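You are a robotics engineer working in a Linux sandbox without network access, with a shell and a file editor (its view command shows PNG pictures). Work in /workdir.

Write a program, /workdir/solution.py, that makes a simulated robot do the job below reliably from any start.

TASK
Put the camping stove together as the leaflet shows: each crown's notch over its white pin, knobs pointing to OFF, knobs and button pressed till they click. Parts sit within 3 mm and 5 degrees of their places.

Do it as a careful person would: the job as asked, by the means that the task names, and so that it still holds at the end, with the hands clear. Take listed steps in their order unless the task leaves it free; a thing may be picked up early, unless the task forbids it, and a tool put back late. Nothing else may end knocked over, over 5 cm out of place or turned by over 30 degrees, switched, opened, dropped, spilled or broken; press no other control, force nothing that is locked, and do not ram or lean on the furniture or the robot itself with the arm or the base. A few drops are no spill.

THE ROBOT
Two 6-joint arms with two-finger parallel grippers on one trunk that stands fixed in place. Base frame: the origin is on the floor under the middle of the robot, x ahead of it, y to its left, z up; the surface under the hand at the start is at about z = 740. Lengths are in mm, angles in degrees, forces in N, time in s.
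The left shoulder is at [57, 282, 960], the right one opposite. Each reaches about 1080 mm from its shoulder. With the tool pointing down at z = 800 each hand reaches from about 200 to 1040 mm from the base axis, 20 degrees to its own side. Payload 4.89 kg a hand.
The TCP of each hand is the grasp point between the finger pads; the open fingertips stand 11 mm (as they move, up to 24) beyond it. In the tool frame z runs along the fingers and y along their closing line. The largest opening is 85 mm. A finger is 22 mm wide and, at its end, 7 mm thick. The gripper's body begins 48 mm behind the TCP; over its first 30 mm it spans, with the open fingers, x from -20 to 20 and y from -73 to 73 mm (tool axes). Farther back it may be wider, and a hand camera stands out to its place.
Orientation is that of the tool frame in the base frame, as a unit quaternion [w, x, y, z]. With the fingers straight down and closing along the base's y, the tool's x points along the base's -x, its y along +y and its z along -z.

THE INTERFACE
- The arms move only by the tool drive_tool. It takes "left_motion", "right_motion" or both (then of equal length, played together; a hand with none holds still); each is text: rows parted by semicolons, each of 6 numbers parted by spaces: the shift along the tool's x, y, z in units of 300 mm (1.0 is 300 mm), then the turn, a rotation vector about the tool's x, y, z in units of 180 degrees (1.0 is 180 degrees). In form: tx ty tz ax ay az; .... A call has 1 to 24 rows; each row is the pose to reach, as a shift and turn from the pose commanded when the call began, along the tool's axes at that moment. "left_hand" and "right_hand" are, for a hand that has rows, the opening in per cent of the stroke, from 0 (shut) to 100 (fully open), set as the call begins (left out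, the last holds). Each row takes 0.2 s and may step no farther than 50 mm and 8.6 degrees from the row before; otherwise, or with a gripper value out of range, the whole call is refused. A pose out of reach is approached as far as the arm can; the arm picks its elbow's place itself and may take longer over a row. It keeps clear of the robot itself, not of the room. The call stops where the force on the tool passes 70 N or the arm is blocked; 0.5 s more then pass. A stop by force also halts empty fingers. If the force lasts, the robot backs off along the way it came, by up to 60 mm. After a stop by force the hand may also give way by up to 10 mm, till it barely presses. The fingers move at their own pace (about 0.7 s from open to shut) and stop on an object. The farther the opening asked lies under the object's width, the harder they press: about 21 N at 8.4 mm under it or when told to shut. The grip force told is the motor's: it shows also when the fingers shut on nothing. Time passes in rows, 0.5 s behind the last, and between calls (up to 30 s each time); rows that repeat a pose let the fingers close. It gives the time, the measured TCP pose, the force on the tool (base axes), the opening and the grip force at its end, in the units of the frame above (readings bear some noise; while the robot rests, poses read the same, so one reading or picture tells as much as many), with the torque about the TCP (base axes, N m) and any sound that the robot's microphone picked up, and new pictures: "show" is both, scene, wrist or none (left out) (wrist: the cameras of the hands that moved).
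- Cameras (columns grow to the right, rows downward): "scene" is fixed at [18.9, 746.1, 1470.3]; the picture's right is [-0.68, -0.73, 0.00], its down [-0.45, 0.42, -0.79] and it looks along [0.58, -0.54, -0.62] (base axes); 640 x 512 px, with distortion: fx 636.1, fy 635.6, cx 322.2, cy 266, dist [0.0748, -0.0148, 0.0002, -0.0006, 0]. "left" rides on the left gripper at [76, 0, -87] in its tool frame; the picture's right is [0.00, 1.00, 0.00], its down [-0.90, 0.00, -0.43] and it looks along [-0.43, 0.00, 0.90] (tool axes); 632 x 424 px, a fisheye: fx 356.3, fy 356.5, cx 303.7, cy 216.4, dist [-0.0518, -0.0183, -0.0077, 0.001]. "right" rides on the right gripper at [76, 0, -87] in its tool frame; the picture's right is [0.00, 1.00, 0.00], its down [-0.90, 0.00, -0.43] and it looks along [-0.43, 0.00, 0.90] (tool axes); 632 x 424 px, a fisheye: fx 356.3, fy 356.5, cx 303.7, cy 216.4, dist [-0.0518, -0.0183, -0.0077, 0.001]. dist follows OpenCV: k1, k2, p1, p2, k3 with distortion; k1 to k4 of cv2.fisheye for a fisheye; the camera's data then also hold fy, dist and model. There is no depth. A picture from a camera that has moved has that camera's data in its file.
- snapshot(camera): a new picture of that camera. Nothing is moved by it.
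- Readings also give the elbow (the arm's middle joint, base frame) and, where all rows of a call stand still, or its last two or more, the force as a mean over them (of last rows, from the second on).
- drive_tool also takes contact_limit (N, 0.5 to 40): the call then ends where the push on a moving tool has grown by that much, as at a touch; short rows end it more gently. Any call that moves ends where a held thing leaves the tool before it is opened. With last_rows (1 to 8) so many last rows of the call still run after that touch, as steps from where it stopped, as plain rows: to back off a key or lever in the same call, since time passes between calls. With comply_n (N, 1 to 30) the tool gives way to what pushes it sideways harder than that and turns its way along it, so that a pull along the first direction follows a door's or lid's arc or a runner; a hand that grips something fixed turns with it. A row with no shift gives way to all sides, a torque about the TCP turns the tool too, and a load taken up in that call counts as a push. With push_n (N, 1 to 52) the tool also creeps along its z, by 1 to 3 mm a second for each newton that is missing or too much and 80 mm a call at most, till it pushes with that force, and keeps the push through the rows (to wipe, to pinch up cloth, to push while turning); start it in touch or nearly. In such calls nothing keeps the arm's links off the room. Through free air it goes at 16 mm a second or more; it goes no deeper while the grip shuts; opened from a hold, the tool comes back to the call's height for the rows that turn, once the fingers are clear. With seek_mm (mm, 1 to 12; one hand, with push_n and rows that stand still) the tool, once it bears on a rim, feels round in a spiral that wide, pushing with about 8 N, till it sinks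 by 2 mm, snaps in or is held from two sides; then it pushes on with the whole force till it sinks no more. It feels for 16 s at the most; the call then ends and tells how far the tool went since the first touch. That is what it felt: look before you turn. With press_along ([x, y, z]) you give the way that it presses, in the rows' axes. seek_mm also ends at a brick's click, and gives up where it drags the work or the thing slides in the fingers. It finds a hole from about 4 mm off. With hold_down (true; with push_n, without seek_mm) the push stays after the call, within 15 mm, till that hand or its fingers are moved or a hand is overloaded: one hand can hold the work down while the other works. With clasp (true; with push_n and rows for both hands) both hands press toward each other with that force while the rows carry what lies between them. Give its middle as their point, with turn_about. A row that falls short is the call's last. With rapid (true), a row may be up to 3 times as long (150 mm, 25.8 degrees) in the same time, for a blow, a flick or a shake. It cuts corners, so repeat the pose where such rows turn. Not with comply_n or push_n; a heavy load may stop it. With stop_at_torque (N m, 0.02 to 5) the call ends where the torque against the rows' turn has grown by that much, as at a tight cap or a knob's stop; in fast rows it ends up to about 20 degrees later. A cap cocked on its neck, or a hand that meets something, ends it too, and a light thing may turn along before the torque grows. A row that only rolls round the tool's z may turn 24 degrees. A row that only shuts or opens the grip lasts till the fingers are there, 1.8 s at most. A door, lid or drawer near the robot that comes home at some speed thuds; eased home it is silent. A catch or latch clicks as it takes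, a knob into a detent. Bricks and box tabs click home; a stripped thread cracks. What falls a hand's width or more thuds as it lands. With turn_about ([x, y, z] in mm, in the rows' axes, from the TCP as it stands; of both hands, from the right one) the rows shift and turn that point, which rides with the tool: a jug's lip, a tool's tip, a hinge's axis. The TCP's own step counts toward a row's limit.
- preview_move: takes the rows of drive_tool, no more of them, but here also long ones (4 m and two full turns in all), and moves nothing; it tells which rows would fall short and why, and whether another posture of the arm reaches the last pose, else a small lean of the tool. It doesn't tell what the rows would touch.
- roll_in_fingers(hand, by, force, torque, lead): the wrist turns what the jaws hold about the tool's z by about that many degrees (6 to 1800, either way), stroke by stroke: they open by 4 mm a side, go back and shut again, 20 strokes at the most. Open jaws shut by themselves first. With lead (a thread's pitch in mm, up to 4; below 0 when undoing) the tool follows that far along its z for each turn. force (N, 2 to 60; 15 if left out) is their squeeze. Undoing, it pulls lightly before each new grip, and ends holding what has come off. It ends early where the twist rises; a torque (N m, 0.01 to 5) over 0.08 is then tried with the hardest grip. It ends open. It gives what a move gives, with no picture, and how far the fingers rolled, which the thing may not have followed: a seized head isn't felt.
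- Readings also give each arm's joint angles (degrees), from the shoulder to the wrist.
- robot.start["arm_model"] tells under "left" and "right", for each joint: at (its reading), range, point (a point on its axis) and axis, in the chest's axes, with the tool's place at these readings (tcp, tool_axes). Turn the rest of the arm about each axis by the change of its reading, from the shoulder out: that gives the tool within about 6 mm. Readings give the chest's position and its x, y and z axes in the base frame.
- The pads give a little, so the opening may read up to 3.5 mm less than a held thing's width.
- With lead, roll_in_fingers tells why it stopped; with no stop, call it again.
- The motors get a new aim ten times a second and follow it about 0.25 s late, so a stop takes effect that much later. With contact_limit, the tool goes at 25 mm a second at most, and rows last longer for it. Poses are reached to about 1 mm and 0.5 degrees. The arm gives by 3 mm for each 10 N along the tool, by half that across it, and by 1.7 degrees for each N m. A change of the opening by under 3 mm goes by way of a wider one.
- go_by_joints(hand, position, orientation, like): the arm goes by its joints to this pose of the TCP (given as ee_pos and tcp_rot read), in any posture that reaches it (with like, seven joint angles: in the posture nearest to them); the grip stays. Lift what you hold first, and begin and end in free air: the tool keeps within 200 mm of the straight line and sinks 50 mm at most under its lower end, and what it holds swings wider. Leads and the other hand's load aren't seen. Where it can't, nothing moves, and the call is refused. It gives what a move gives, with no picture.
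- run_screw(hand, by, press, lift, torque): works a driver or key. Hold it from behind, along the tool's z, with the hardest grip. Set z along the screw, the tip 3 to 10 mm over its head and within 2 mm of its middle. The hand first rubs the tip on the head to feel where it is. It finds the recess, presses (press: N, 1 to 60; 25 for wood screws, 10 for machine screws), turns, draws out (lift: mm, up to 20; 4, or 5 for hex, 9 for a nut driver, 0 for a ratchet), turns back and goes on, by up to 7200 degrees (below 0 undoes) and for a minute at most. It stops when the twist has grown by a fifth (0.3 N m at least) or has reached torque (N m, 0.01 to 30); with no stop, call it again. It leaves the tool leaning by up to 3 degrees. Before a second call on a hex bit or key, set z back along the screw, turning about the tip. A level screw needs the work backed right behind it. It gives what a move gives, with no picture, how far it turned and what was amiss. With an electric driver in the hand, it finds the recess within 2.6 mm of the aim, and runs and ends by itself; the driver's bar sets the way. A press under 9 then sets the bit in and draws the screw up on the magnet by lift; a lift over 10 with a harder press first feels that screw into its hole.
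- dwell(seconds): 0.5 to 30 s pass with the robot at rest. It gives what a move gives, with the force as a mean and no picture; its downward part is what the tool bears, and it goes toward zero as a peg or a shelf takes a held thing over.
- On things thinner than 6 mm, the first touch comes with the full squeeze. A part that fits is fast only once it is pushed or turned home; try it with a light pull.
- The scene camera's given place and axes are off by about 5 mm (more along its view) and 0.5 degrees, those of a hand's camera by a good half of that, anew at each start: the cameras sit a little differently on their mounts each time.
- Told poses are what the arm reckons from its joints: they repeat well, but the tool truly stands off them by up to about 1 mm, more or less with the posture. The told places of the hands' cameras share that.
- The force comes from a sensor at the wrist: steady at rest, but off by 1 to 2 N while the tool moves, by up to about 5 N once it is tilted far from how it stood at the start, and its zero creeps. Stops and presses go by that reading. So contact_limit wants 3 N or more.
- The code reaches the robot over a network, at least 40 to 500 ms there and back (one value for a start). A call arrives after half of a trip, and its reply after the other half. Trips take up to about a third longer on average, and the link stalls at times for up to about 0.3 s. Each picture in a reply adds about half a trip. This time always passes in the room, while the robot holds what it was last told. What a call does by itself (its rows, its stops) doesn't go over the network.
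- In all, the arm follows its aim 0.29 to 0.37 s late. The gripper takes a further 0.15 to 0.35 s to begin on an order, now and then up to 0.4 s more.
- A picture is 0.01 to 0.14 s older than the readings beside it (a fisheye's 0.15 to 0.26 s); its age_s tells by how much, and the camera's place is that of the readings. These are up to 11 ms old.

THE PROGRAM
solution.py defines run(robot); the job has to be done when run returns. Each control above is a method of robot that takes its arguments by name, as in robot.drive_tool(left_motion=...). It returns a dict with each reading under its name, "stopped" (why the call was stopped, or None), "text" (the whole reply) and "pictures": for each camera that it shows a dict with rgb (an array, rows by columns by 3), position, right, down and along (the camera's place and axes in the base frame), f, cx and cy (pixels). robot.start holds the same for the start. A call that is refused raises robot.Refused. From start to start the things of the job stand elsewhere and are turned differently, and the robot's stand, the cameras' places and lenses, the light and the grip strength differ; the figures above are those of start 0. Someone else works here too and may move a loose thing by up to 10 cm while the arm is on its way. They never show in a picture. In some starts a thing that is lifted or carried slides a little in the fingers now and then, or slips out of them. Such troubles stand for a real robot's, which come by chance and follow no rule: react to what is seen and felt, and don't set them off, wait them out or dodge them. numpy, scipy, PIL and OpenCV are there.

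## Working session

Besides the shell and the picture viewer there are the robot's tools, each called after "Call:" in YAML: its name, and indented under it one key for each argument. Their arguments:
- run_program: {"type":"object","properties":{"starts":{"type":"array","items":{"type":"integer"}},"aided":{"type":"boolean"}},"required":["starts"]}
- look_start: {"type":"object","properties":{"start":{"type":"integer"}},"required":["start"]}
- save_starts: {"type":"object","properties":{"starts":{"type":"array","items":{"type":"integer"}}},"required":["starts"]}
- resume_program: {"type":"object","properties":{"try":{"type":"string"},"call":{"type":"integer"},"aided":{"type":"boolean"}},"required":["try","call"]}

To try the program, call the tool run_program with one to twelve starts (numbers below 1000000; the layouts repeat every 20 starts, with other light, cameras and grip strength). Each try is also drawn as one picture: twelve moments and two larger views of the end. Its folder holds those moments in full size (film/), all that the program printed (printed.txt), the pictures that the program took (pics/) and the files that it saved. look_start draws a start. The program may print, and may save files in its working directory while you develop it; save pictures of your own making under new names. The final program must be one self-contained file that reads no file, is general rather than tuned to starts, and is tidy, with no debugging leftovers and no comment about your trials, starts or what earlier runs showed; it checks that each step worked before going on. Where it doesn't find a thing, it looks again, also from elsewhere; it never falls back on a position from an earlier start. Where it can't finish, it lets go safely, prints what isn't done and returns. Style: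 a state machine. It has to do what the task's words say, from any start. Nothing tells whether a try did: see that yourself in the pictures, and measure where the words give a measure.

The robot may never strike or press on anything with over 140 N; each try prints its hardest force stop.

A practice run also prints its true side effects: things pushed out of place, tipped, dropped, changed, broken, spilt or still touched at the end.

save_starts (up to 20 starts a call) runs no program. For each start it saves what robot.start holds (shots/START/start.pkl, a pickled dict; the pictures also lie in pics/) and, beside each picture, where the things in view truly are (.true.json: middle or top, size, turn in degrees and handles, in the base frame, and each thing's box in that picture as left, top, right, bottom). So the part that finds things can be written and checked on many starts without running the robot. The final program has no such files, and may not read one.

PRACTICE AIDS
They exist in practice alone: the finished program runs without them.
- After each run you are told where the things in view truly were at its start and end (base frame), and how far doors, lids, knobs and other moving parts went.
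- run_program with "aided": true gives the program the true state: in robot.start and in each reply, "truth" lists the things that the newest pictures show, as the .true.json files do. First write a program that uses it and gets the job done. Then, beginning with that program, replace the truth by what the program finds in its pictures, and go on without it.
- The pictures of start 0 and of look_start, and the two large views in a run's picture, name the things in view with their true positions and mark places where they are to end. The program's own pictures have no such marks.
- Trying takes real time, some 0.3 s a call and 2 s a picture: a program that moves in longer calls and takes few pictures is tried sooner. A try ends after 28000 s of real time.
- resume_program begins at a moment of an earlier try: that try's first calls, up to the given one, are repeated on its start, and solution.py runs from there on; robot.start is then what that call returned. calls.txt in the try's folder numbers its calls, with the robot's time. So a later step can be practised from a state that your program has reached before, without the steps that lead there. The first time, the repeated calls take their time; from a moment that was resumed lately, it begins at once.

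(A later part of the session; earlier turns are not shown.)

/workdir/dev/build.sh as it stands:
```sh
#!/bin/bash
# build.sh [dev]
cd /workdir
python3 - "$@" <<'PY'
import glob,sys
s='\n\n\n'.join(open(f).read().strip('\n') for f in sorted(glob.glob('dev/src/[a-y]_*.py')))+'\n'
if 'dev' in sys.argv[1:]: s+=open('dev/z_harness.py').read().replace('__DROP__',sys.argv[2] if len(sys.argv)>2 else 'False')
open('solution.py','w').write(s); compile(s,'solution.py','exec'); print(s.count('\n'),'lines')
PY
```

```bash
cd /workdir; bash dev/build.sh; sed -n 1,520p solution.py
```

```text
1997 lines
"""Puts a two-burner camping stove together with a two-armed robot.

The job runs as a state machine (class Job). It surveys the table with the hand
cameras, calibrates them, and then takes the parts in the leaflet's order: drip
dishes, crowns, covers, pan supports, knobs, igniter button. Things are located
by fitting the outlines of simple solid models to the pictures. Each part is
lined up over its seat by sight, lowered by touch, and looked at after letting
go. One that was moved, fell or sits wrong is searched for, stood up on a free
spot if need be, and taken again.

Lengths are in mm, angles in degrees, forces in N. A pose is a 4 x 4 matrix.
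"""
import copy
import heapq
import itertools
import re
from dataclasses import dataclass, field
from enum import Enum, auto
from functools import cached_property, lru_cache
from typing import Callable

import cv2
import numpy as np
from scipy import ndimage
from scipy.optimize import least_squares
from scipy.signal import fftconvolve
from scipy.spatial.transform import Rotation

# --------------------------------------------------------------------------
# Poses
# --------------------------------------------------------------------------

UP = np.array([0.0, 0.0, 1.0])
DOWN = np.diag([-1.0, 1.0, -1.0])


def turn(vector):
    """Rotation matrix of a rotation vector."""
    return Rotation.from_rotvec(vector, degrees=True).as_matrix()


def turn_vector(rotation):
    return Rotation.from_matrix(rotation).as_rotvec(degrees=True)


def pose_at(position=(0, 0, 0), yaw=0.0, rotation=None):
    pose = np.eye(4)
    pose[:3, :3] = turn(yaw * UP) if rotation is None else rotation
    pose[:3, 3] = position
    return pose


def inverse(pose):
    return np.linalg.inv(pose)


def apply(pose, points):
    return np.asarray(points) @ pose[:3, :3].T + pose[:3, 3]


def shifted(pose, shift):
    return pose_at(pose[:3, 3] + shift, rotation=pose[:3, :3])


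def raised(pose, height):
    return shifted(pose, height * UP)


def nudged(pose, step):
    """The pose shifted by step[:3] and turned about its origin by step[3:]."""
    return pose_at(pose[:3, 3] + step[:3], rotation=turn(step[3:]) @ pose[:3, :3])


def step_between(first, second):
    """The step that nudges the first pose into the second."""
    return np.r_[second[:3, 3] - first[:3, 3], turn_vector(second[:3, :3] @ first[:3, :3].T)]


def wrapped(angle, period=360.0):
    return (angle + period / 2) % period - period / 2


def yaw_of(pose):
    return np.degrees(np.arctan2(pose[1, 0], pose[0, 0]))


def tilt_of(pose):
    return np.degrees(np.arccos(np.clip(pose[2, 2], -1, 1)))


def levelled(pose):
    return pose_at(pose[:3, 3], yaw_of(pose))


def stands_level(pose):
    return tilt_of(pose) < 5


def settled(pose):
    """The pose, without a tilt that is too slight to be sure of."""
    return levelled(pose) if stands_level(pose) else pose


def tool_pose(position, yaw=0.0, lean=(0.0, 0.0)):
    """Fingers down. At yaw 0 the camera is on the -x side; a lean (0, -a) points them to +x."""
    return pose_at(position, rotation=turn(yaw * UP) @ turn((*lean, 0)) @ DOWN)


def lean_of(tool):
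    return 180 - tilt_of(tool)


def backed(tool, distance):
    """The tool drawn away from a grip: upwards in the plane of its pads, or backwards if it leans far."""
    way = unit(UP - tool[2, 1] * tool[:3, 1]) if lean_of(tool) < 30 else -tool[:3, 2]
    return shifted(tool, distance * way)


def yaw_and_lean(tool):
    x, y, z, w = Rotation.from_matrix(tool[:3, :3] @ DOWN).as_quat()
    yaw = wrapped(2 * np.degrees(np.arctan2(z, w)))
    return yaw, turn_vector(turn(-yaw * UP) @ tool[:3, :3] @ DOWN)[:2]


def gap_between(first, second):
    """Distance of two poses as seen from above."""
    return np.linalg.norm(first[:2, 3] - second[:2, 3])


def unit(vectors):
    return vectors / np.maximum(np.linalg.norm(vectors, axis=-1, keepdims=True), 1e-9)


def grid(*axes):
    """All combinations of the given values, one per row."""
    return np.stack(np.meshgrid(*axes, indexing="ij"), -1).reshape(-1, len(axes)).astype(float)


def spread(half, pitch):
    """Evenly spaced values from -half to half, zero among them."""
    count = int(np.ceil(half / pitch))
    return np.linspace(-half, half, 2 * count + 1)


# --------------------------------------------------------------------------
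# Solid models
# --------------------------------------------------------------------------

NOTHING, WOOD, RED, CREAM, STEEL, BRASS, BLACK, ORANGE, WHITE, HAND = range(10)
EDGE_PITCH = 1.5


class Shape:
    """A box or an upright cylinder, less the shapes that are cut out of it."""

    def __init__(self, is_round, low, high, material, yaw=0.0, lean=0.0, cuts=(), traced=True):
        low, high = np.array(low, float), np.array(high, float)
        self.is_round, self.material, self.cuts, self.traced = is_round, material, cuts, traced
        self.half = (high - low) / 2
        self.pose = pose_at(rotation=turn(yaw * UP) @ turn((0, lean, 0))) @ pose_at((low + high) / 2)
        self.to_local = inverse(self.pose)

    def placed(self, pose):
        """A copy of the shape, moved by a pose."""
        shape = copy.copy(self)
        shape.pose, shape.to_local = pose @ self.pose, inverse(pose @ self.pose)
        shape.cuts = tuple(cut.placed(pose) for cut in self.cuts)
        return shape

    def span(self, origin, rays):
        """Where rays enter and leave the uncut shape, and the axes of those two faces."""
        start = apply(self.to_local, origin) / self.half
        along = rays @ self.to_local[:3, :3].T / self.half
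        along[np.abs(along) < 1e-9] = 1e-9
        a, b = (-1 - start) / along, (1 - start) / along
        near, far = np.minimum(a, b), np.maximum(a, b)
        if self.is_round:
            square = along[:, 0] ** 2 + along[:, 1] ** 2
            middle = -(along[:, :2] @ start[:2]) / square
            half = middle ** 2 - (start[:2] @ start[:2] - 1) / square
            half = np.where(half > 0, np.sqrt(np.abs(half)), -np.inf)
            near[:, :2], far[:, :2] = (middle - half)[:, None], (middle + half)[:, None]
        return near.max(1), far.min(1), near.argmax(1), far.argmin(1)

    def hit(self, origin, rays):
        """Distance to the first hit of each ray (inf for none) and the axis of the face hit."""
        enter, leave, face, _ = self.span(origin, rays)
        spans = [cut.span(origin, rays) for cut in self.cuts]
        for cut_enter, cut_leave, _, cut_face in spans + spans[:-1]:
            within = (cut_enter <= enter + 1e-6) & (enter < cut_leave)
            enter, face = np.where(within, cut_leave, enter), np.where(within, cut_face, face)
        return np.where((enter < leave - 1e-6) & (enter > 0), enter, np.inf), face

    def distance(self, points, topless=False):
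        """Signed distance of points from the shape. Cuts are open at the top."""
        local = apply(self.to_local, points)
        over = np.abs(local) - self.half
        if topless:
            over[:, 2] = -local[:, 2] - self.half[2]
        if self.is_round:
            over = np.stack([np.hypot(local[:, 0], local[:, 1]) - self.half[0], over[:, 2]], 1)
        uncut = np.linalg.norm(np.maximum(over, 0), axis=1) + np.minimum(over.max(1), 0)
        return np.max([uncut, *(-cut.distance(points, True) for cut in self.cuts)], axis=0)

    def edges(self, pitch):
        """Points along the shape's edges, and the edges' directions there."""
        points, tangents = [], []
        if self.is_round:
            count = max(12, int(2 * np.pi * self.half[0] / pitch))
            angles = np.arange(count) * 2 * np.pi / count
            for end in (-1, 1):
                points.append(np.c_[np.cos(angles), np.sin(angles), np.full(count, end)])
                tangents.append(np.c_[-np.sin(angles), np.cos(angles), np.zeros(count)])
        else:
            for axis, a, b in itertools.product(range(3), (-1, 1), (-1, 1)):
                count = int(round(2 * self.half[axis] / pitch))
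                along = (np.arange(count) + 0.5) * 2 / max(count, 1) - 1
                points.append(np.roll(np.c_[along, np.full(count, a), np.full(count, b)], axis, 1))
                tangents.append(np.tile(np.eye(3)[axis], (count, 1)))
        return (apply(self.pose, np.vstack(points) * self.half),
                unit(np.vstack(tangents) * self.half) @ self.pose[:3, :3].T)

    def flanks(self, eye):
        """Points along the two side lines of a cylinder as seen from the eye, and directions."""
        x, y, _ = apply(self.to_local, eye)
        count = int(2 * self.half[2] / EDGE_PITCH)
        if not self.is_round or count < 3 or np.hypot(x, y) < 1.5 * self.half[0]:
            return np.empty((0, 3)), np.empty((0, 3))
        angles = np.arctan2(y, x) + np.array([-1, 1]) * np.arccos(self.half[0] / np.hypot(x, y))
        angle, height = grid(angles, np.linspace(-0.8, 0.8, count)).T
        points = np.c_[np.cos(angle), np.sin(angle), height] * self.half
        return apply(self.pose, points), np.tile(UP, (len(points), 1))


def box(low, high, material=NOTHING, **options):
    return Shape(False, low, high, material, **options)


def cylinder(radius, bottom, top, material=NOTHING, at=(0, 0), **options):
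    radii = np.broadcast_to(radius, 2)
    return Shape(True, [*(at - radii), bottom], [*(at + radii), top], material, **options)


class Model:
    """A rigid thing made of shapes."""

    def __init__(self, *shapes, pitch=EDGE_PITCH, faint_creases=False):
        self.shapes, self.pitch, self.faint_creases = shapes, pitch, faint_creases
        corners = np.vstack([apply(s.pose, grid(*[(-1, 1)] * 3) * s.half) for s in shapes])
        self.low, self.high = corners.min(0), corners.max(0)
        self.middle = (self.low + self.high) / 2
        self.extent = np.linalg.norm(self.high - self.middle)

    @cached_property
    def edges(self):
        return [part.edges(self.pitch) for shape in self.shapes if shape.traced
                for part in (shape, *shape.cuts)]

    @cached_property
    def skin(self):
        """Points on the model, for keeping it clear of other things."""
        return np.vstack([shape.edges(10.0)[0] for shape in self.shapes])

    def outline(self, eye):
        """Points and directions of all lines that may show to the eye."""
        lines = self.edges + [shape.flanks(eye) for shape in self.shapes if shape.traced]
        return np.vstack([p for p, _ in lines]), np.vstack([t for _, t in lines])

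    def distance(self, points):
        return np.min([shape.distance(points) for shape in self.shapes], axis=0)


def cast(scene, origin, rays):
    """First hits of rays in a list of (model, pose): distance, list index, material, face axis."""
    depth = np.full(len(rays), np.inf)
    owner, material, face = (np.full(len(rays), value) for value in (-1, NOTHING, 0))
    for index, (model, pose) in enumerate(scene):
        middle = apply(pose, model.middle) - origin
        near = np.flatnonzero(middle @ middle - (rays @ middle) ** 2 < model.extent ** 2)
        if len(near) == 0:
            continue
        local_origin, local_rays = apply(inverse(pose), origin), rays[near] @ pose[:3, :3]
        for shape in model.shapes:
            distance, axis = shape.hit(local_origin, local_rays)
            first = distance < depth[near]
            where = near[first]
            depth[where], face[where] = distance[first], axis[first]
            owner[where], material[where] = index, shape.material
    return depth, owner, material, face


# The stove's origin is in the middle of its top, with x towards its back.
STOVE_HEIGHT = 62.0
BURNER_X, STEM_X, SIDE_Y = 35.0, -85.0, 95.0
PRONGS = (45, 135, 225, 315)


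def stove_model():
    shapes = [box((-125, -190, -STOVE_HEIGHT), (125, 190, -0.2), RED, traced=False),
              box((125, -145, -42), (145, -125, -26), BRASS, traced=False),
              box((-116.1, -170, -0.2), (-50, 170, 0), CREAM)]
    for y, cup in ((SIDE_Y, 23.0), (-SIDE_Y, 17.0)):
        shapes += [cylinder(32.4, 1.2, 1.8, STEEL, (BURNER_X, y)),
                   cylinder(cup, 0, 14, STEEL, (BURNER_X, y), traced=False),
                   cylinder(2.5, 0, 22, WHITE, (BURNER_X - cup - 3, y), traced=False),
                   cylinder((6.9, 4.15), 0, 0.05, ORANGE, (STEM_X - 0.1, y + 30)),
                   cylinder((3.9, 2.55), 0, 0.05, ORANGE, (STEM_X - 20.1, y + 24))]
    shapes += [cylinder(3, 0, 14, BRASS, (STEM_X, y), traced=False) for y in (SIDE_Y, 0, -SIDE_Y)]
    return Model(*shapes, pitch=2.5)


def crown_model(radius):
    """The notch lies on the -x side."""
    recess = cylinder(radius - 8.2, 12.6, 21.1)
    notch = box((-radius - 1, -0.184 * radius, 9), (5.5 - radius, 0.184 * radius, 21.1))
    return Model(cylinder(radius + 0.4, 9, 21.1, BRASS, cuts=(recess, notch)),
                 cylinder(radius - 10.5, 0, 9, BRASS))


def cover_model(radius):
    return Model(cylinder(radius, 6, 12.3, BLACK), cylinder(radius - 11, 0, 6, BLACK))


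def support_model():
    shapes = [cylinder(65, 0, 7.7, BLACK, cuts=(cylinder(57.4, 0, 7.7),))]
    for yaw in PRONGS:
        shapes += [box((28.2, -2.3, 40.4), (69.6, 2.3, 49.1), BLACK, yaw=yaw),
                   box((60.1, -2.3, 0), (69.6, 2.3, 40.4), BLACK, yaw=yaw)]
    return Model(*shapes, pitch=2.5)


STOVE = stove_model()
DISH = Model(cylinder(56, 0, 16, STEEL, cuts=(cylinder(53.8, 2.7, 16), cylinder(33.5, 0, 2.7))),
             pitch=2.5)
KNOB = Model(cylinder(17.8, 0, 9.8, BLACK), box((-16, -6, 9.8), (16, 6, 25.8), BLACK),
             box((-14.5, -4.5, 25.8), (14.5, 4.5, 27.3), BLACK),
             box((1.7, -1.5, 27.3), (15.7, 1.5, 27.5), WHITE), pitch=1.2)
BUTTON = Model(cylinder(10.4, 0, 15.7, ORANGE), cylinder(8.5, 15.7, 18, ORANGE),
               cylinder(3, -0.05, 0, BLACK), pitch=1.2)
LEAFLET = Model(box((0, -210, 0), (193, 210, 3), WHITE), box((0, -210, 0), (3, 210, 314), WHITE, lean=32.5))
TABLE = Model(box((-2000, -2000, -30), (2000, 2000, 0), WOOD, traced=False))


def fingertip(opening):
    """How far the fingertips stand beyond the TCP; the fingers swing on links."""
    return np.sqrt(57.5 ** 2 - (opening / 2 - 5.5) ** 2) - 33.0


@lru_cache(maxsize=None)
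def hand_model(opening):
    """The gripper and its camera in the tool frame. Only the pads' faces are exact."""
    inner, tip = opening / 2, fingertip(opening)
    rough = [((-20, -73, -78), (20, 73, -48)), ((30, -25, -125), (105, 25, -72))]
    finger = [((-11, inner, tip - 37.5), (11, inner + 7, tip)),
              ((-9, inner + 7, tip - 37.5), (9, inner + 14, tip - 8)),
              ((-20, inner - 1, -50), (20, inner + 33, tip - 35))]
    shapes = [cylinder(45, -240, -78, HAND, traced=False)]
    shapes += [box(*corners, HAND, traced=False) for corners in rough]
    for yaw in (0, 180):
        shapes.append(box((-11, inner, tip - 37.5), (11, inner + 0.02, tip), HAND, yaw=yaw))
        shapes += [box(*corners, HAND, yaw=yaw, traced=False) for corners in finger]
    return Model(*shapes)


def separation(first, second, horizon=40.0):
    """Distance between two placed models, each given as (model, pose), up to the horizon."""
    nearest = horizon
    for (model, pose), (other, other_pose) in ((first, second), (second, first)):
        points = apply(inverse(pose) @ other_pose, other.skin)
        points = points[np.all((points > model.low - nearest) & (points < model.high + nearest), axis=1)]
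        if len(points):
            nearest = min(nearest, model.distance(points).min())
    return nearest


# --------------------------------------------------------------------------
# Pictures and the fitting of models to them
# --------------------------------------------------------------------------

NOMINAL_MOUNT = pose_at((76, 0, -87), rotation=turn((0, -25.53, 0)) @ turn((0, 0, 90)))
DARK_LEVEL = 8.0
LENS_LIMIT = 330.0

# A tone is a log colour told as (shade, red over green, green over blue), less that of the wood.
TO_TONE = np.array([[1 / 3, 1 / 3, 1 / 3], [1, -1, 0], [0, 1, -1]], np.float32)
TONES, TONE_SPREADS = np.array([
    [(-0.20, 0.00, 0.00), (0.60, 0.300, 0.300)],    # anything else
    [(-0.05, 0.00, 0.00), (0.28, 0.022, 0.025)],    # wood
    [(-0.40, 0.48, -0.09), (0.30, 0.150, 0.040)],   # red
    [(0.28, -0.08, -0.04), (0.20, 0.025, 0.025)],   # cream
    [(-0.12, -0.07, -0.09), (0.24, 0.025, 0.030)],  # steel
    [(-0.25, 0.07, 0.23), (0.30, 0.040, 0.070)],    # brass
    [(-0.70, -0.07, -0.16), (0.20, 0.030, 0.045)],  # black
    [(-0.20, 0.34, 0.25), (0.30, 0.080, 0.100)],    # orange
    [(0.25, -0.07, -0.07), (0.22, 0.025, 0.030)],   # white
], np.float32).transpose(1, 0, 2)
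LOG_COLOURS = np.vstack([TONES, TONES[BLACK]]) @ np.linalg.inv(TO_TONE).T


@dataclass
class Camera:
    """A hand camera: its pose in the tool frame, and the tone in which it shows the table's wood."""
    mount: np.ndarray = field(default_factory=NOMINAL_MOUNT.copy)
    wood: np.ndarray = field(default_factory=lambda: np.zeros(3, np.float32))


class View:
    """A fisheye picture of a hand camera, with the tool's pose and opening at that moment."""

    def __init__(self, picture, camera, tool, opening):
        self.camera, self.tool = camera, tool
        self.hand = (hand_model(round(opening * 5) / 5), tool)
        self.focal = np.array([picture["f"], picture["fy"]])
        self.centre = np.array([picture["cx"], picture["cy"]])
        self.distortion = np.r_[np.asarray(picture["dist"])[::-1], 1.0]
        self.raw = np.asarray(picture["rgb"])
        self.size = np.array(self.raw.shape[1::-1])

    @property
    def eye(self):
        return self.tool @ self.camera.mount

    @cached_property
    def rgb(self):
        return cv2.GaussianBlur(self.raw.astype(np.float32), (0, 0), 0.7)

    @cached_property
    def log(self):
        return np.log(cv2.GaussianBlur(self.rgb, (0, 0), 0.8) + DARK_LEVEL)

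    @cached_property
    def slopes(self):
        """Change of the log colour over 3 px, along columns and along rows."""
        return np.stack([cv2.Sobel(self.log, cv2.CV_32F, *order) * 3 / 8
                         for order in ((1, 0), (0, 1))], 2)

    @cached_property
    def likeness(self):
        """For each pixel and material, from 0 to 1, how well the one's tone speaks for the other."""
        tones = self.log @ TO_TONE.T - self.camera.wood
        density = np.stack([np.exp(-0.5 * (((tones - tone) / sigma) ** 2).sum(-1)) / sigma.prod()
                            for tone, sigma in zip(TONES, TONE_SPREADS)], -1) + 1e-9
        density[..., NOTHING] *= 5
        density[..., STEEL] = np.maximum(density[..., STEEL], 0.5 * density[..., WHITE])
        return density / density.max(-1, keepdims=True)

    def project(self, points):
        local = apply(inverse(self.eye), points)
        off_axis = np.hypot(local[..., 0], local[..., 1]) + 1e-9
        angle = np.minimum(np.arctan2(off_axis, local[..., 2]), 1.25)
        scale = angle * np.polyval(self.distortion, angle ** 2) / off_axis
        return self.centre + self.focal * scale[..., None] * local[..., :2]

    def rays(self, pixels):
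        flat = (pixels - self.centre) / self.focal
        radius = np.minimum(np.linalg.norm(flat, axis=-1), 0.98) + 1e-9
        angle = radius
        for _ in range(10):
            angle = radius / np.polyval(self.distortion, angle ** 2)
        return np.c_[unit(flat) * np.sin(angle)[:, None], np.cos(angle)] @ self.eye[:3, :3].T

    def holds(self, pixels, margin=4):
        return (np.all((pixels > margin) & (pixels < self.size - 1 - margin), axis=-1)
                & (np.linalg.norm(pixels - self.centre, axis=-1) < LENS_LIMIT - margin))

    def sample(self, image, pixels):
        """Values of an image at a two-dimensional array of pixels."""
        pixels = pixels.astype(np.float32)
        return cv2.remap(image, pixels[..., 0], pixels[..., 1], cv2.INTER_LINEAR,
                         borderMode=cv2.BORDER_REPLICATE)

    def lookup(self, image, pixels):
        """Values of an image at the nearest whole pixels."""
        pixels = np.clip(np.round(pixels).astype(int), 0, self.size - 1)
        return image[pixels[..., 1], pixels[..., 0]]

    def render(self, scene):
        """Images of how the hand and a scene would show: distance, place and material."""
        columns, rows = (np.arange(1.5, size, 4) for size in self.size)
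        eye, rays = self.eye[:3, 3], self.rays(grid(columns, rows))
        depth, _, material, _ = cast([self.hand, *scene], eye, rays)
        depth = np.minimum(depth, 1e4)
        return [cv2.resize(values.reshape(len(columns), len(rows), -1).swapaxes(0, 1).astype(np.float32),
                           self.size, interpolation=cv2.INTER_NEAREST)
                for values in (depth, eye + depth[:, None] * rays, material)]

    def depths(self, scene):
        """An image of the distance to the hand and the scene, their borders a little widened."""
        return cv2.erode(self.render(scene)[0], np.ones((5, 5)))

    def motion(self, points, pivot):
        """Pixel motion of points for each of the six parts of a step about the pivot."""
        pixels = self.project(points)
        by_shift = np.stack([self.project(points + 0.1 * axis) - pixels for axis in np.eye(3)], -1)
        by_turn = np.cross((points - pivot)[:, None], by_shift) * np.radians(1)
        return np.concatenate([by_shift, by_turn], -1) * 10


class Outline:
    """The edges that a model is expected to show in a view, and what they should look like."""

    def __init__(self, view, model, pose, others):
        eye = view.eye[:3, 3]
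        points, tangents = model.outline(apply(inverse(pose), eye))
        points, tangents = apply(pose, points), tangents @ pose[:3, :3].T
        pixels = view.project(points)
        normals = unit(view.project(points + 0.1 * tangents) - pixels)[:, ::-1] * (1, -1)

        offsets = np.array([-0.7, 0.7, -3.0, 3.0])[:, None, None]
        rays = view.rays((pixels + offsets * normals).reshape(-1, 2))
        scene = [(model, pose), *others]
        depth, owner, material, face = (a.reshape(4, -1) for a in cast(scene, eye, rays))
        behind = np.linalg.norm(points - eye, axis=1) - np.minimum(depth[:2], 1e4)
        own = (owner[:2] == 0) & (np.abs(behind) < 6)
        keep = own.any(0) & (behind.min(0) < 1) & (behind.max(0) < 6) & view.holds(pixels)
        keep &= ~((material == HAND) & (owner != 0)).any(0)

        contrast = LOG_COLOURS[material[1]] - LOG_COLOURS[material[0]]
        shade = contrast.mean(1)
        tint = contrast - shade[:, None]
```

Call:
run_program:
  starts: [42,44,45,47,48,49]
  aided: false

```text
start 42: the program ran to its end; ended at 578 s after 177 calls; force stops 0; side effects: none; picture: runs/024_start42/film.png
truly, at the start (base frame, mm): camping stove middle [721.0, 184.0, 782.0], turned -92.0 degrees; drip dish middle [853.0, 641.0, 748.0], turned 17.0 degrees; pan support middle [584.0, 598.0, 765.0], turned 18.0 degrees; large burner crown middle [486.0, 414.0, 750.0], turned -10.0 degrees; large burner cover middle [731.0, -101.0, 747.0], turned 94.0 degrees; drip dish middle [1002.0, -160.0, 748.0], turned -73.0 degrees; pan support middle [682.0, -221.0, 765.0], turned 83.0 degrees; small burner crown middle [414.0, -70.0, 750.0], turned -46.0 degrees; small burner cover middle [819.0, 434.0, 747.0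], turned -126.0 degrees; stove knob middle [462.0, 197.0, 753.0], turned 166.0 degrees; stove knob middle [800.0, -153.0, 753.0], turned -16.0 degrees; igniter button middle [862.0, -129.0, 749.0], turned -160.0 degrees; sprouting dome middle [618.0, 760.0, 758.0], turned 90.0 degrees; sprouting dome middle [693.0, 760.0, 758.0], turned 90.0 degrees
truly, at the end (base frame, mm): camping stove middle [721.0, 184.0, 782.0], turned -92.0 degrees; drip dish middle [750.0, 278.0, 810.0], turned -17.0 degrees; pan support middle [751.0, 278.0, 827.0], turned -2.0 degrees; large burner crown middle [750.0, 278.0, 817.0], turned -91.0 degrees; large burner cover middle [750.0, 278.0, 829.0], turned 122.0 degrees; drip dish middle [743.0, 88.0, 810.0], turned -45.0 degrees; pan support middle [743.0, 87.0, 827.0], turned 88.0 degrees; small burner crown middle [743.0, 88.0, 817.0], turned -93.0 degrees; small burner cover middle [743.0, 88.0, 829.0], turned -158.0 degrees; stove knob middle [630.0, 283.0, 817.0], turned -93.0 degrees; stove knob middle [623.0, 93.0, 817.0], turned -92.0 degrees; igniter button middle [626.0, 188.0, 813.0], turned -133.0 degrees; sprouting dome middle [618.0, 760.0, 758.0], turned 90.0 degrees
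The stove is put together.

start 44: the program ran to its end; ended at 661 s after 211 calls; force stops 0; side effects: none; picture: runs/024_start44/film.png
truly, at the start (base frame, mm): camping stove middle [534.0, 64.0, 782.0], turned 5.0 degrees; drip dish middle [939.0, 457.0, 748.0], turned -103.0 degrees; pan support middle [699.0, 471.0, 765.0], turned 47.0 degrees; large burner crown middle [802.0, 88.0, 750.0], turned -122.0 degrees; large burner cover middle [568.0, -195.0, 747.0], turned -96.0 degrees; drip dish middle [873.0, -361.0, 748.0], turned 58.0 degrees; pan support middle [692.0, -352.0, 765.0], turned -74.0 degrees; small burner crown middle [814.0, -119.0, 750.0], turned 119.0 degrees; small burner cover middle [934.0, 302.0, 747.0], turned -4.0 degrees; stove knob middle [601.0, 291.0, 753.0], turned 88.0 degrees; stove knob middle [554.0, -307.0, 753.0], turned 143.0 degrees; igniter button middle [746.0, -187.0, 749.0], turned -153.0 degrees
truly, at the end (base frame, mm): camping stove middle [534.0, 64.0, 782.0], turned 5.0 degrees; drip dish middle [627.0, 96.0, 810.0], turned -123.0 degrees; pan support middle [627.0, 97.0, 827.0], turned 5.0 degrees; large burner crown middle [438.0, 81.0, 817.0], turned 3.0 degrees; large burner cover middle [437.0, 81.0, 829.0], turned -62.0 degrees; drip dish middle [438.0, 81.0, 810.0], turned 108.0 degrees; pan support middle [437.0, 81.0, 827.0], turned 5.0 degrees; small burner crown middle [627.0, 97.0, 817.0], turned 5.0 degrees; small burner cover middle [627.0, 97.0, 829.0], turned -30.0 degrees; stove knob middle [636.0, -23.0, 817.0], turned 4.0 degrees; stove knob middle [447.0, -38.0, 817.0], turned 4.0 degrees; igniter button middle [542.0, -31.0, 813.0], turned -134.0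 degrees; sprouting dome middle [618.0, 610.0, 758.0], turned 90.0 degrees; sprouting dome middle [618.0, 685.0, 758.0], turned 90.0 degrees; sprouting dome middle [693.0, 610.0, 758.0], turned 90.0 degrees
The stove is put together.

start 45: the program ran to its end; ended at 566 s after 182 calls; force stops 0; side effects: none; picture: runs/024_start45/film.png
truly, at the start (base frame, mm): camping stove middle [732.0, 130.0, 782.0], turned -90.0 degrees; drip dish middle [933.0, 512.0, 748.0], turned 108.0 degrees; pan support middle [594.0, 545.0, 765.0], turned 155.0 degrees; large burner crown middle [516.0, 236.0, 750.0], turned -77.0 degrees; large burner cover middle [977.0, -168.0, 747.0], turned -17.0 degrees; drip dish middle [812.0, -310.0, 748.0], turned -170.0 degrees; pan support middle [664.0, -262.0, 765.0], turned 92.0 degrees; small burner crown middle [454.0, -142.0, 750.0], turned -173.0 degrees; small burner cover middle [751.0, 373.0, 747.0], turned -135.0 degrees; stove knob middle [793.0, 450.0, 753.0], turned -32.0 degrees; stove knob middle [542.0, -77.0, 753.0], turned -20.0 degrees; igniter button middle [935.0, -90.0, 749.0], turned 108.0 degrees
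truly, at the end (base frame, mm): camping stove middle [732.0, 130.0, 782.0], turned -90.0 degrees; drip dish middle [757.0, 225.0, 810.0], turned 92.0 degrees; pan support middle [758.0, 225.0, 827.0], turned 90.0 degrees; large burner crown middle [758.0, 225.0, 817.0], turned -91.0 degrees; large burner cover middle [757.0, 226.0, 829.0], turned 13.0 degrees; drip dish middle [757.0, 35.0, 810.0], turned -139.0 degrees; pan support middle [757.0, 35.0, 827.0], turned 90.0 degrees; small burner crown middle [757.0, 35.0, 817.0], turned -90.0 degrees; small burner cover middle [756.0, 35.0, 829.0], turned -105.0 degrees; stove knob middle [637.0, 225.0, 817.0], turned -90.0 degrees; stove knob middle [637.0, 35.0, 817.0], turned -90.0 degrees; igniter button middle [637.0, 130.0, 813.0], turned 109.0 degrees; sprouting dome middle [618.0, 710.0, 758.0], turned 90.0 degrees
The stove is put together.

start 47: the program ran to its end; ended at 617 s after 181 calls; force stops 0; side effects: none; picture: runs/024_start47/film.png
truly, at the start (base frame, mm): camping stove middle [635.0, 114.0, 782.0], turned -91.0 degrees; drip dish middle [854.0, 490.0, 748.0], turned 104.0 degrees; pan support middle [503.0, 526.0, 765.0], turned 94.0 degrees; large burner crown middle [420.0, 317.0, 750.0], turned 17.0 degrees; large burner cover middle [436.0, 204.0, 747.0], turned -58.0 degrees; drip dish middle [706.0, -253.0, 748.0], turned -178.0 degrees; pan support middle [515.0, -263.0, 765.0], turned -73.0 degrees; small burner crown middle [434.0, -77.0, 750.0], turned 106.0 degrees; small burner cover middle [677.0, 502.0, 747.0], turned 118.0 degrees; stove knob middle [681.0, 394.0, 753.0], turned 122.0 degrees; stove knob middle [805.0, -165.0, 753.0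], turned 141.0 degrees; igniter button middle [721.0, -119.0, 749.0], turned 122.0 degrees; lamp post middle [708.0, 745.0, 831.0], turned -90.0 degrees; sprouting dome middle [593.0, 710.0, 758.0], turned 90.0 degrees; sprouting dome middle [518.0, 710.0, 758.0], turned 90.0 degrees; post block middle [708.0, 745.0, 758.0], turned -90.0 degrees
truly, at the end (base frame, mm): camping stove middle [635.0, 114.0, 782.0], turned -91.0 degrees; drip dish middle [662.0, 208.0, 810.0], turned 88.0 degrees; pan support middle [663.0, 209.0, 827.0], turned 89.0 degrees; large burner crown middle [662.0, 209.0, 817.0], turned -92.0 degrees; large burner cover middle [663.0, 209.0, 829.0], turned -60.0 degrees; drip dish middle [658.0, 19.0, 810.0], turned -149.0 degrees; pan support middle [658.0, 18.0, 827.0], turned -92.0 degrees; small burner crown middle [658.0, 18.0, 817.0], turned -92.0 degrees; small burner cover middle [658.0, 19.0, 829.0], turned 71.0 degrees; stove knob middle [543.0, 211.0, 817.0], turned -91.0 degrees; stove knob middle [538.0, 21.0, 817.0], turned -92.0 degrees; igniter button middle [540.0, 116.0, 813.0], turned 105.0 degrees; sprouting dome middle [518.0, 710.0, 758.0], turned 90.0 degrees; sprouting dome middle [593.0, 710.0, 758.0], turned 90.0 degrees; sprouting dome middle [518.0, 785.0, 758.0], turned 90.0 degrees; sprouting dome middle [593.0, 785.0, 758.0], turned 90.0 degrees
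The stove is put together.

start 48: the program did not end by itself; ended at 14796 s after 14326 calls; force stops 0; side effects: none; picture: runs/024_start48/film.png
truly, at the start (base frame, mm): camping stove middle [628.0, 130.0, 782.0], turned -90.0 degrees; drip dish middle [729.0, 547.0, 748.0], turned 61.0 degrees; pan support middle [332.0, 475.0, 765.0], turned 116.0 degrees; large burner crown middle [597.0, 420.0, 750.0], turned 168.0 degrees; large burner cover middle [702.0, -151.0, 747.0], turned -51.0 degrees; drip dish middle [782.0, -287.0, 748.0], turned -40.0 degrees; pan support middle [521.0, -251.0, 765.0], turned -90.0 degrees; small burner crown middle [564.0, -120.0, 750.0], turned -161.0 degrees; small burner cover middle [729.0, 416.0, 747.0], turned 55.0 degrees; stove knob middle [835.0, 411.0, 753.0], turned -129.0 degrees; stove knob middle [457.0, -24.0, 753.0], turned 116.0 degrees; igniter button middle [797.0, -161.0, 749.0], turned -83.0 degrees; stove leaflet middle [886.0, 134.0, 873.0], turned -90.0 degrees
truly, at the end (base frame, mm): camping stove middle [628.0, 130.0, 782.0], turned -90.0 degrees; drip dish middle [653.0, 225.0, 810.0], turned 31.0 degrees; pan support middle [332.0, 475.0, 765.0], turned 116.0 degrees; large burner crown middle [653.0, 226.0, 817.0], turned -90.0 degrees; large burner cover middle [702.0, -151.0, 747.0], turned -51.0 degrees; drip dish middle [652.0, 35.0, 810.0], turned -9.0 degrees; pan support middle [521.0, -251.0, 765.0], turned -90.0 degrees; small burner crown middle [398.0, -83.0, 750.0], turned -10.0 degrees; small burner cover middle [729.0, 416.0, 747.0], turned 55.0 degrees; stove knob middle [835.0, 411.0, 753.0], turned -129.0 degrees; stove knob middle [457.0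, -24.0, 753.0], turned 116.0 degrees; igniter button middle [797.0, -161.0, 749.0], turned -83.0 degrees; sprouting dome middle [593.0, 710.0, 758.0], turned 90.0 degrees; sprouting dome middle [593.0, 785.0, 758.0], turned 90.0 degrees; lamp post middle [708.0, 745.0, 831.0], turned -90.0 degrees

start 49: the program ran to its end; ended at 684 s after 199 calls; force stops 0; side effects: none; picture: runs/024_start49/film.png
truly, at the start (base frame, mm): camping stove middle [778.0, 80.0, 782.0], turned -90.0 degrees; drip dish middle [970.0, 510.0, 748.0], turned -34.0 degrees; pan support middle [690.0, 480.0, 765.0], turned 66.0 degrees; large burner crown middle [552.0, 236.0, 750.0], turned 65.0 degrees; large burner cover middle [843.0, -206.0, 747.0], turned 85.0 degrees; drip dish middle [1002.0, -316.0, 748.0], turned -161.0 degrees; pan support middle [750.0, -359.0, 765.0], turned 167.0 degrees; small burner crown middle [558.0, -15.0, 750.0], turned 168.0 degrees; small burner cover middle [663.0, 342.0, 747.0], turned 107.0 degrees; stove knob middle [855.0, 331.0, 753.0], turned 166.0 degrees; stove knob middle [914.0, -188.0, 753.0], turned 52.0 degrees; igniter button middle [865.0, -350.0, 749.0], turned -29.0 degrees; sprouting dome middle [668.0, 660.0, 758.0], turned 90.0 degrees; sprouting dome middle [743.0, 660.0, 758.0], turned 90.0 degrees; lamp post middle [858.0, 695.0, 831.0], turned -90.0 degrees; sprouting dome middle [668.0, 735.0, 758.0], turned 90.0 degrees
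truly, at the end (base frame, mm): camping stove middle [778.0, 80.0, 782.0], turned -90.0 degrees; drip dish middle [803.0, 175.0, 810.0], turned -64.0 degrees; pan support middle [803.0, 175.0, 827.0], turned 0.0 degrees; large burner crown middle [804.0, 175.0, 817.0], turned -89.0 degrees; large burner cover middle [803.0, 175.0, 829.0], turned 115.0 degrees; drip dish middle [803.0, -15.0, 810.0], turned -101.0 degrees; pan support middle [803.0, -15.0, 827.0], turned 180.0 degrees; small burner crown middle [804.0, -15.0, 817.0], turned -91.0 degrees; small burner cover middle [803.0, -15.0, 829.0], turned 70.0 degrees; stove knob middle [683.0, 175.0, 817.0], turned -89.0 degrees; stove knob middle [683.0, -15.0, 817.0], turned -90.0 degrees; igniter button middle [683.0, 80.0, 813.0], turned 0.0 degrees; sprouting dome middle [668.0, 660.0, 758.0], turned 90.0 degrees
The stove is put together.
```

```bash
cd /workdir/runs/024_start48; ls; ls pics | wc -l; cat printed.txt | head; wc -l calls.txt; sed -n 40,135p calls.txt | cut -c1-260; echo ...; tail -8 calls.txt | cut -c1-300
```

```text
calls.txt
film
film.png
pics
printed.txt
solution.py
86
14326 calls.txt
40 163.2 s drive_tool
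41 164.6 s drive_tool
42 165.8 s drive_tool
43 168.1 s drive_tool
44 170.2 s drive_tool
45 175.4 s drive_tool
46 180.8 s drive_tool
47 182.6 s drive_tool
48 186.2 s drive_tool
49 188.6 s drive_tool
50 190.2 s drive_tool
51 195.1 s drive_tool
52 198.3 s drive_tool
53 200.9 s drive_tool
54 204.6 s drive_tool
55 206.0 s drive_tool
56 207.2 s drive_tool
57 209.4 s drive_tool
58 211.6 s drive_tool
59 217.2 s drive_tool
60 219.3 s drive_tool
61 222.9 s drive_tool
62 225.1 s drive_tool
63 226.7 s drive_tool
64 229.1 s drive_tool
65 230.9 s drive_tool
66 232.7 s drive_tool
67 237.1 s drive_tool
68 242.7 s drive_tool
69 247.1 s drive_tool
70 251.4 s drive_tool
71 259.6 s drive_tool
72 263.0 s drive_tool
73 267.3 s drive_tool
74 271.4 s drive_tool
75 275.6 s drive_tool
76 302.1 s drive_tool
77 303.3 s drive_tool
78 309.8 s drive_tool
79 312.8 s drive_tool
80 319.4 s drive_tool
81 322.6 s drive_tool
82 328.8 s drive_tool
83 331.2 s drive_tool
84 333.4 s drive_tool
85 334.4 s drive_tool
86 335.4 s drive_tool
87 336.5 s drive_tool
88 337.5 s drive_tool
89 338.6 s drive_tool
90 341.1 s drive_tool
91 342.1 s drive_tool
92 343.1 s drive_tool
93 344.1 s drive_tool
94 345.1 s drive_tool
95 346.1 s drive_tool
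96 347.1 s drive_tool
97 348.2 s drive_tool
98 349.2 s drive_tool
99 350.2 s drive_tool
100 351.2 s drive_tool
101 352.2 s drive_tool
102 353.3 s drive_tool
103 354.3 s drive_tool
104 355.3 s drive_tool
105 356.3 s drive_tool
106 357.3 s drive_tool
107 358.3 s drive_tool
108 359.3 s drive_tool
109 360.3 s drive_tool
110 361.3 s drive_tool
111 362.3 s drive_tool
112 363.3 s drive_tool
113 364.4 s drive_tool
114 365.4 s drive_tool
115 366.4 s drive_tool
116 367.4 s drive_tool
117 368.4 s drive_tool
118 369.4 s drive_tool
119 370.4 s drive_tool
120 371.4 s drive_tool
121 372.5 s drive_tool
122 373.5 s drive_tool
123 374.5 s drive_tool
124 375.5 s drive_tool
125 376.5 s drive_tool
126 377.5 s drive_tool
127 378.6 s drive_tool
128 379.6 s drive_tool
129 380.6 s drive_tool
130 381.8 s drive_tool
131 382.8 s drive_tool
132 383.8 s drive_tool
133 384.8 s drive_tool
134 385.8 s drive_tool
135 386.9 s drive_tool
...
14319 14788.4 s drive_tool
14320 14789.5 s drive_tool
14321 14790.5 s drive_tool
14322 14791.5 s drive_tool
14323 14792.5 s drive_tool
14324 14793.5 s drive_tool
14325 14794.5 s drive_tool
14326 14795.5 s drive_tool
```

View /workdir/runs/024_start48/film.png

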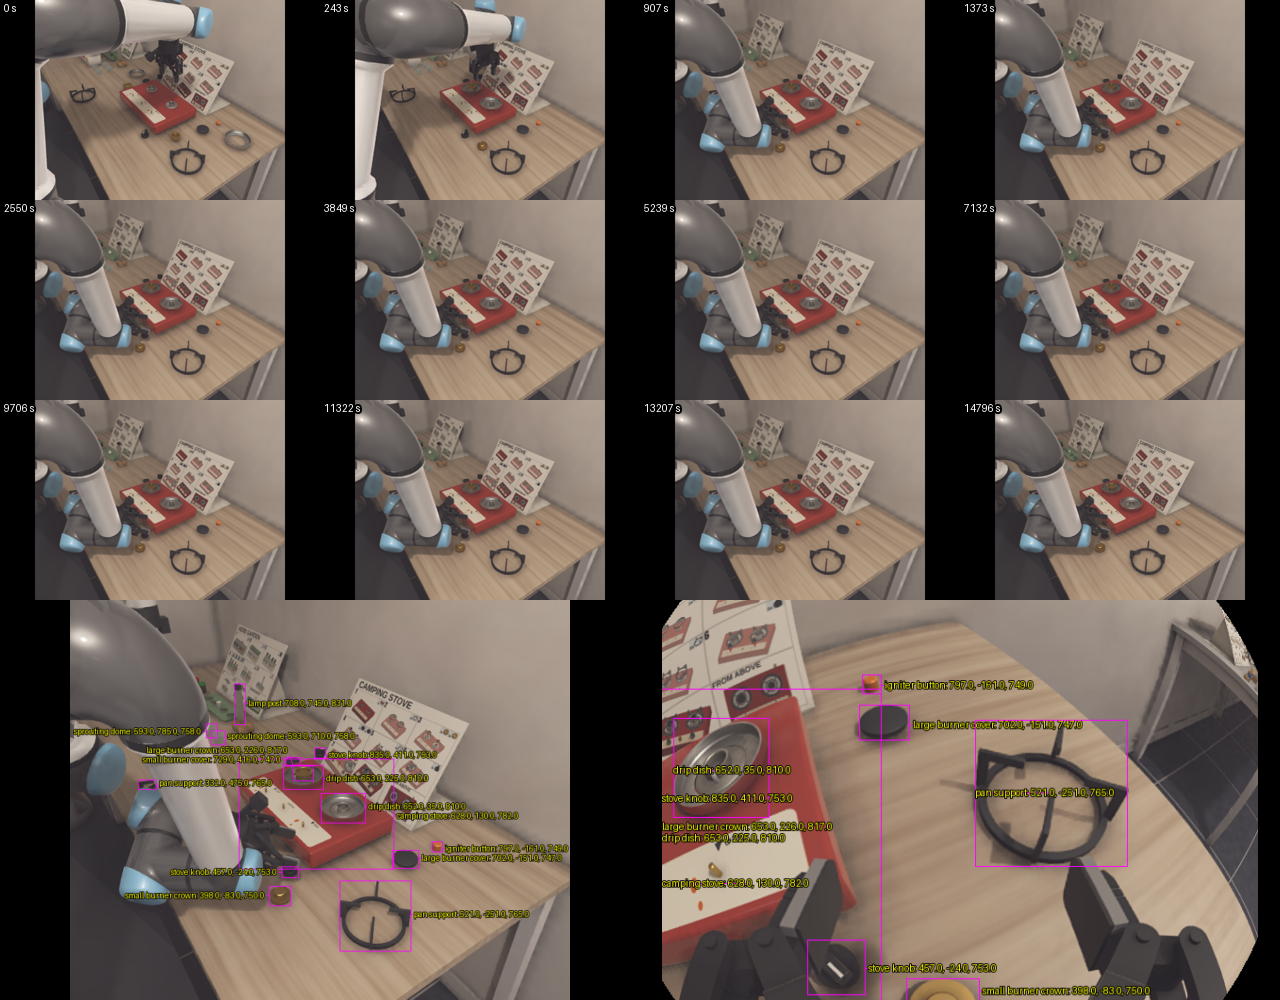

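```bash
cd /workdir; cat dev/src/f_arm.py
```

```text
# --------------------------------------------------------------------------
# The arms
# --------------------------------------------------------------------------

STROKE = 85.0
ROW_SHIFT, ROW_TURN, ROWS_PER_CALL = 45.0, 8.0, 24
UPPER_ARM, FOREARM, WRIST_OFFSET, WRIST_LINK, TOOL_LENGTH = 425.0, 392.2, 134.0, 100.0, 242.0
ROLL_LIMIT = 165.0


@dataclass
class Posture:
    heading: float          # of the arm's plane
    roll: float             # of the hand against that plane
    spare: float            # how much farther the arm could stretch
    joints: np.ndarray      # the bends of the arm, from the hand to the elbow

    def within(self, spare=4.0):
        return self.spare > spare and abs(self.roll) < ROLL_LIMIT


class Arm:
    """One arm with its gripper and camera. What is heard while it moves is told to the listener."""

    def __init__(self, robot, side, listener):
        self.robot, self.side, self.listener = robot, side, listener
        self.outward = 1 if side == "left" else -1
        self.shoulder = np.add(robot.start["arm_model"][side]["point"][0], robot.start["chest position"])
        self.camera, self.view = Camera(), None
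        self.read(robot.start)

    def read(self, reply):
        self.tool = pose_at(reply[f"{self.side}_ee_pos"], rotation=Rotation.from_quat(
            np.roll(reply[f"{self.side}_tcp_rot"], -1)).as_matrix())
        self.opening = reply[f"{self.side}_opening"]
        self.force = np.array(reply.get(f"{self.side}_mean force") or reply[f"{self.side}_ft_force"])
        self.stopped = reply["stopped"]
        for sound in re.findall(r"\w+", " ".join(re.findall(r"heard:(.*)", reply["text"]))):
            self.listener(sound)
        picture = (reply.get("pictures") or {}).get(self.side)
        if picture is not None:
            self.view = View(picture, self.camera, self.tool, self.opening)

    def posture(self, tool):
        """Inverse kinematics, as far as reach and clearance need it."""
        wrist = tool[:3, 3] - TOOL_LENGTH * tool[:3, 2]
        x, y, _ = wrist - self.shoulder
        heading = np.arctan2(y, x) + self.outward * np.arcsin(min(WRIST_OFFSET / np.hypot(x, y), 1))
        ahead = np.array([np.cos(heading), np.sin(heading), 0])
        across = np.array([-ahead[1], ahead[0], 0])
        link = unit(np.cross(tool[:3, 2], across))
        bend = wrist - WRIST_LINK * link
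        forearm_end = bend + self.outward * WRIST_OFFSET * across
        forward, height = (forearm_end - self.shoulder) @ ahead, forearm_end[2] - self.shoulder[2]
        stretch = np.hypot(forward, height)
        rise = np.arctan2(height, forward) + np.arccos(np.clip(
            (UPPER_ARM ** 2 + stretch ** 2 - FOREARM ** 2) / (2 * UPPER_ARM * stretch), -1, 1))
        elbow = self.shoulder + UPPER_ARM * (np.cos(rise) * ahead + np.sin(rise) * UP)
        return Posture(np.degrees(heading),
                       np.degrees(np.arctan2(-link @ tool[:3, 1], -link @ tool[:3, 0])),
                       UPPER_ARM + FOREARM - stretch if forward > 60 else -np.inf,
                       np.array([tool[:3, 3] - 150 * tool[:3, 2], wrist, bend, forearm_end, elbow]))

    def pointing_down(self, position, roll):
        """The tool's pose at a position, with this roll against the arm's plane."""
        return tool_pose(position, self.posture(tool_pose(position)).heading + roll)

    def line(self, start, goal, shift):
        """Poses along a straight move; the hand turns the way round that its last joint allows."""
        ends = []
        for tool in (start, goal):
            posture, (yaw, lean) = self.posture(tool), yaw_and_lean(tool)
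            facing = posture.heading + posture.roll
            ends.append(np.r_[tool[:3, 3], facing + wrapped(yaw - facing), lean])
        change, row_turn = ends[1] - ends[0], ROW_TURN / (1 + max(lean_of(start), lean_of(goal)) / 250)
        count = max(np.linalg.norm(change[:3]) / shift, np.linalg.norm(change[3:]) / row_turn, 1)
        return [tool_pose(row[:3], row[3], row[4:])
                for row in np.linspace(*ends, int(np.ceil(count)) + 1)[1:]]

    def path(self, start, goals, shift=ROW_SHIFT):
        return [tool for leg in zip([start, *goals], goals) for tool in self.line(*leg, shift)]

    def motion(self, poses):
        """The drive_tool argument that takes the hand through these poses."""
        local = [inverse(self.tool) @ tool for tool in poses]
        rows = [np.r_[tool[:3, 3] / 300, turn_vector(tool[:3, :3]) / 180] for tool in local]
        return {f"{self.side}_motion": ";".join(" ".join(f"{v:.6f}" for v in row) for row in rows)}

    def move(self, *goals, shift=ROW_SHIFT, opening=None, rest=0, look=False, **options):
        """Moves through the goals and rests for some rows. Tells whether nothing stopped it."""
        poses = self.path(self.tool, goals, shift) or [self.tool]
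        poses += poses[-1:] * max(rest, 2 * look)
        if opening is not None:
            options[f"{self.side}_hand"] = float(np.clip(100 * opening / STROKE, 0, 100))
        while poses:
            rows, poses = poses[:ROWS_PER_CALL], poses[ROWS_PER_CALL:]
            show = {"show": "wrist"} if look and not poses else {}
            self.read(self.robot.drive_tool(**self.motion(rows), **options, **show))
            if self.stopped:
                return False
            poses[:1] = self.path(self.tool, poses[:1], shift)
        return True
```

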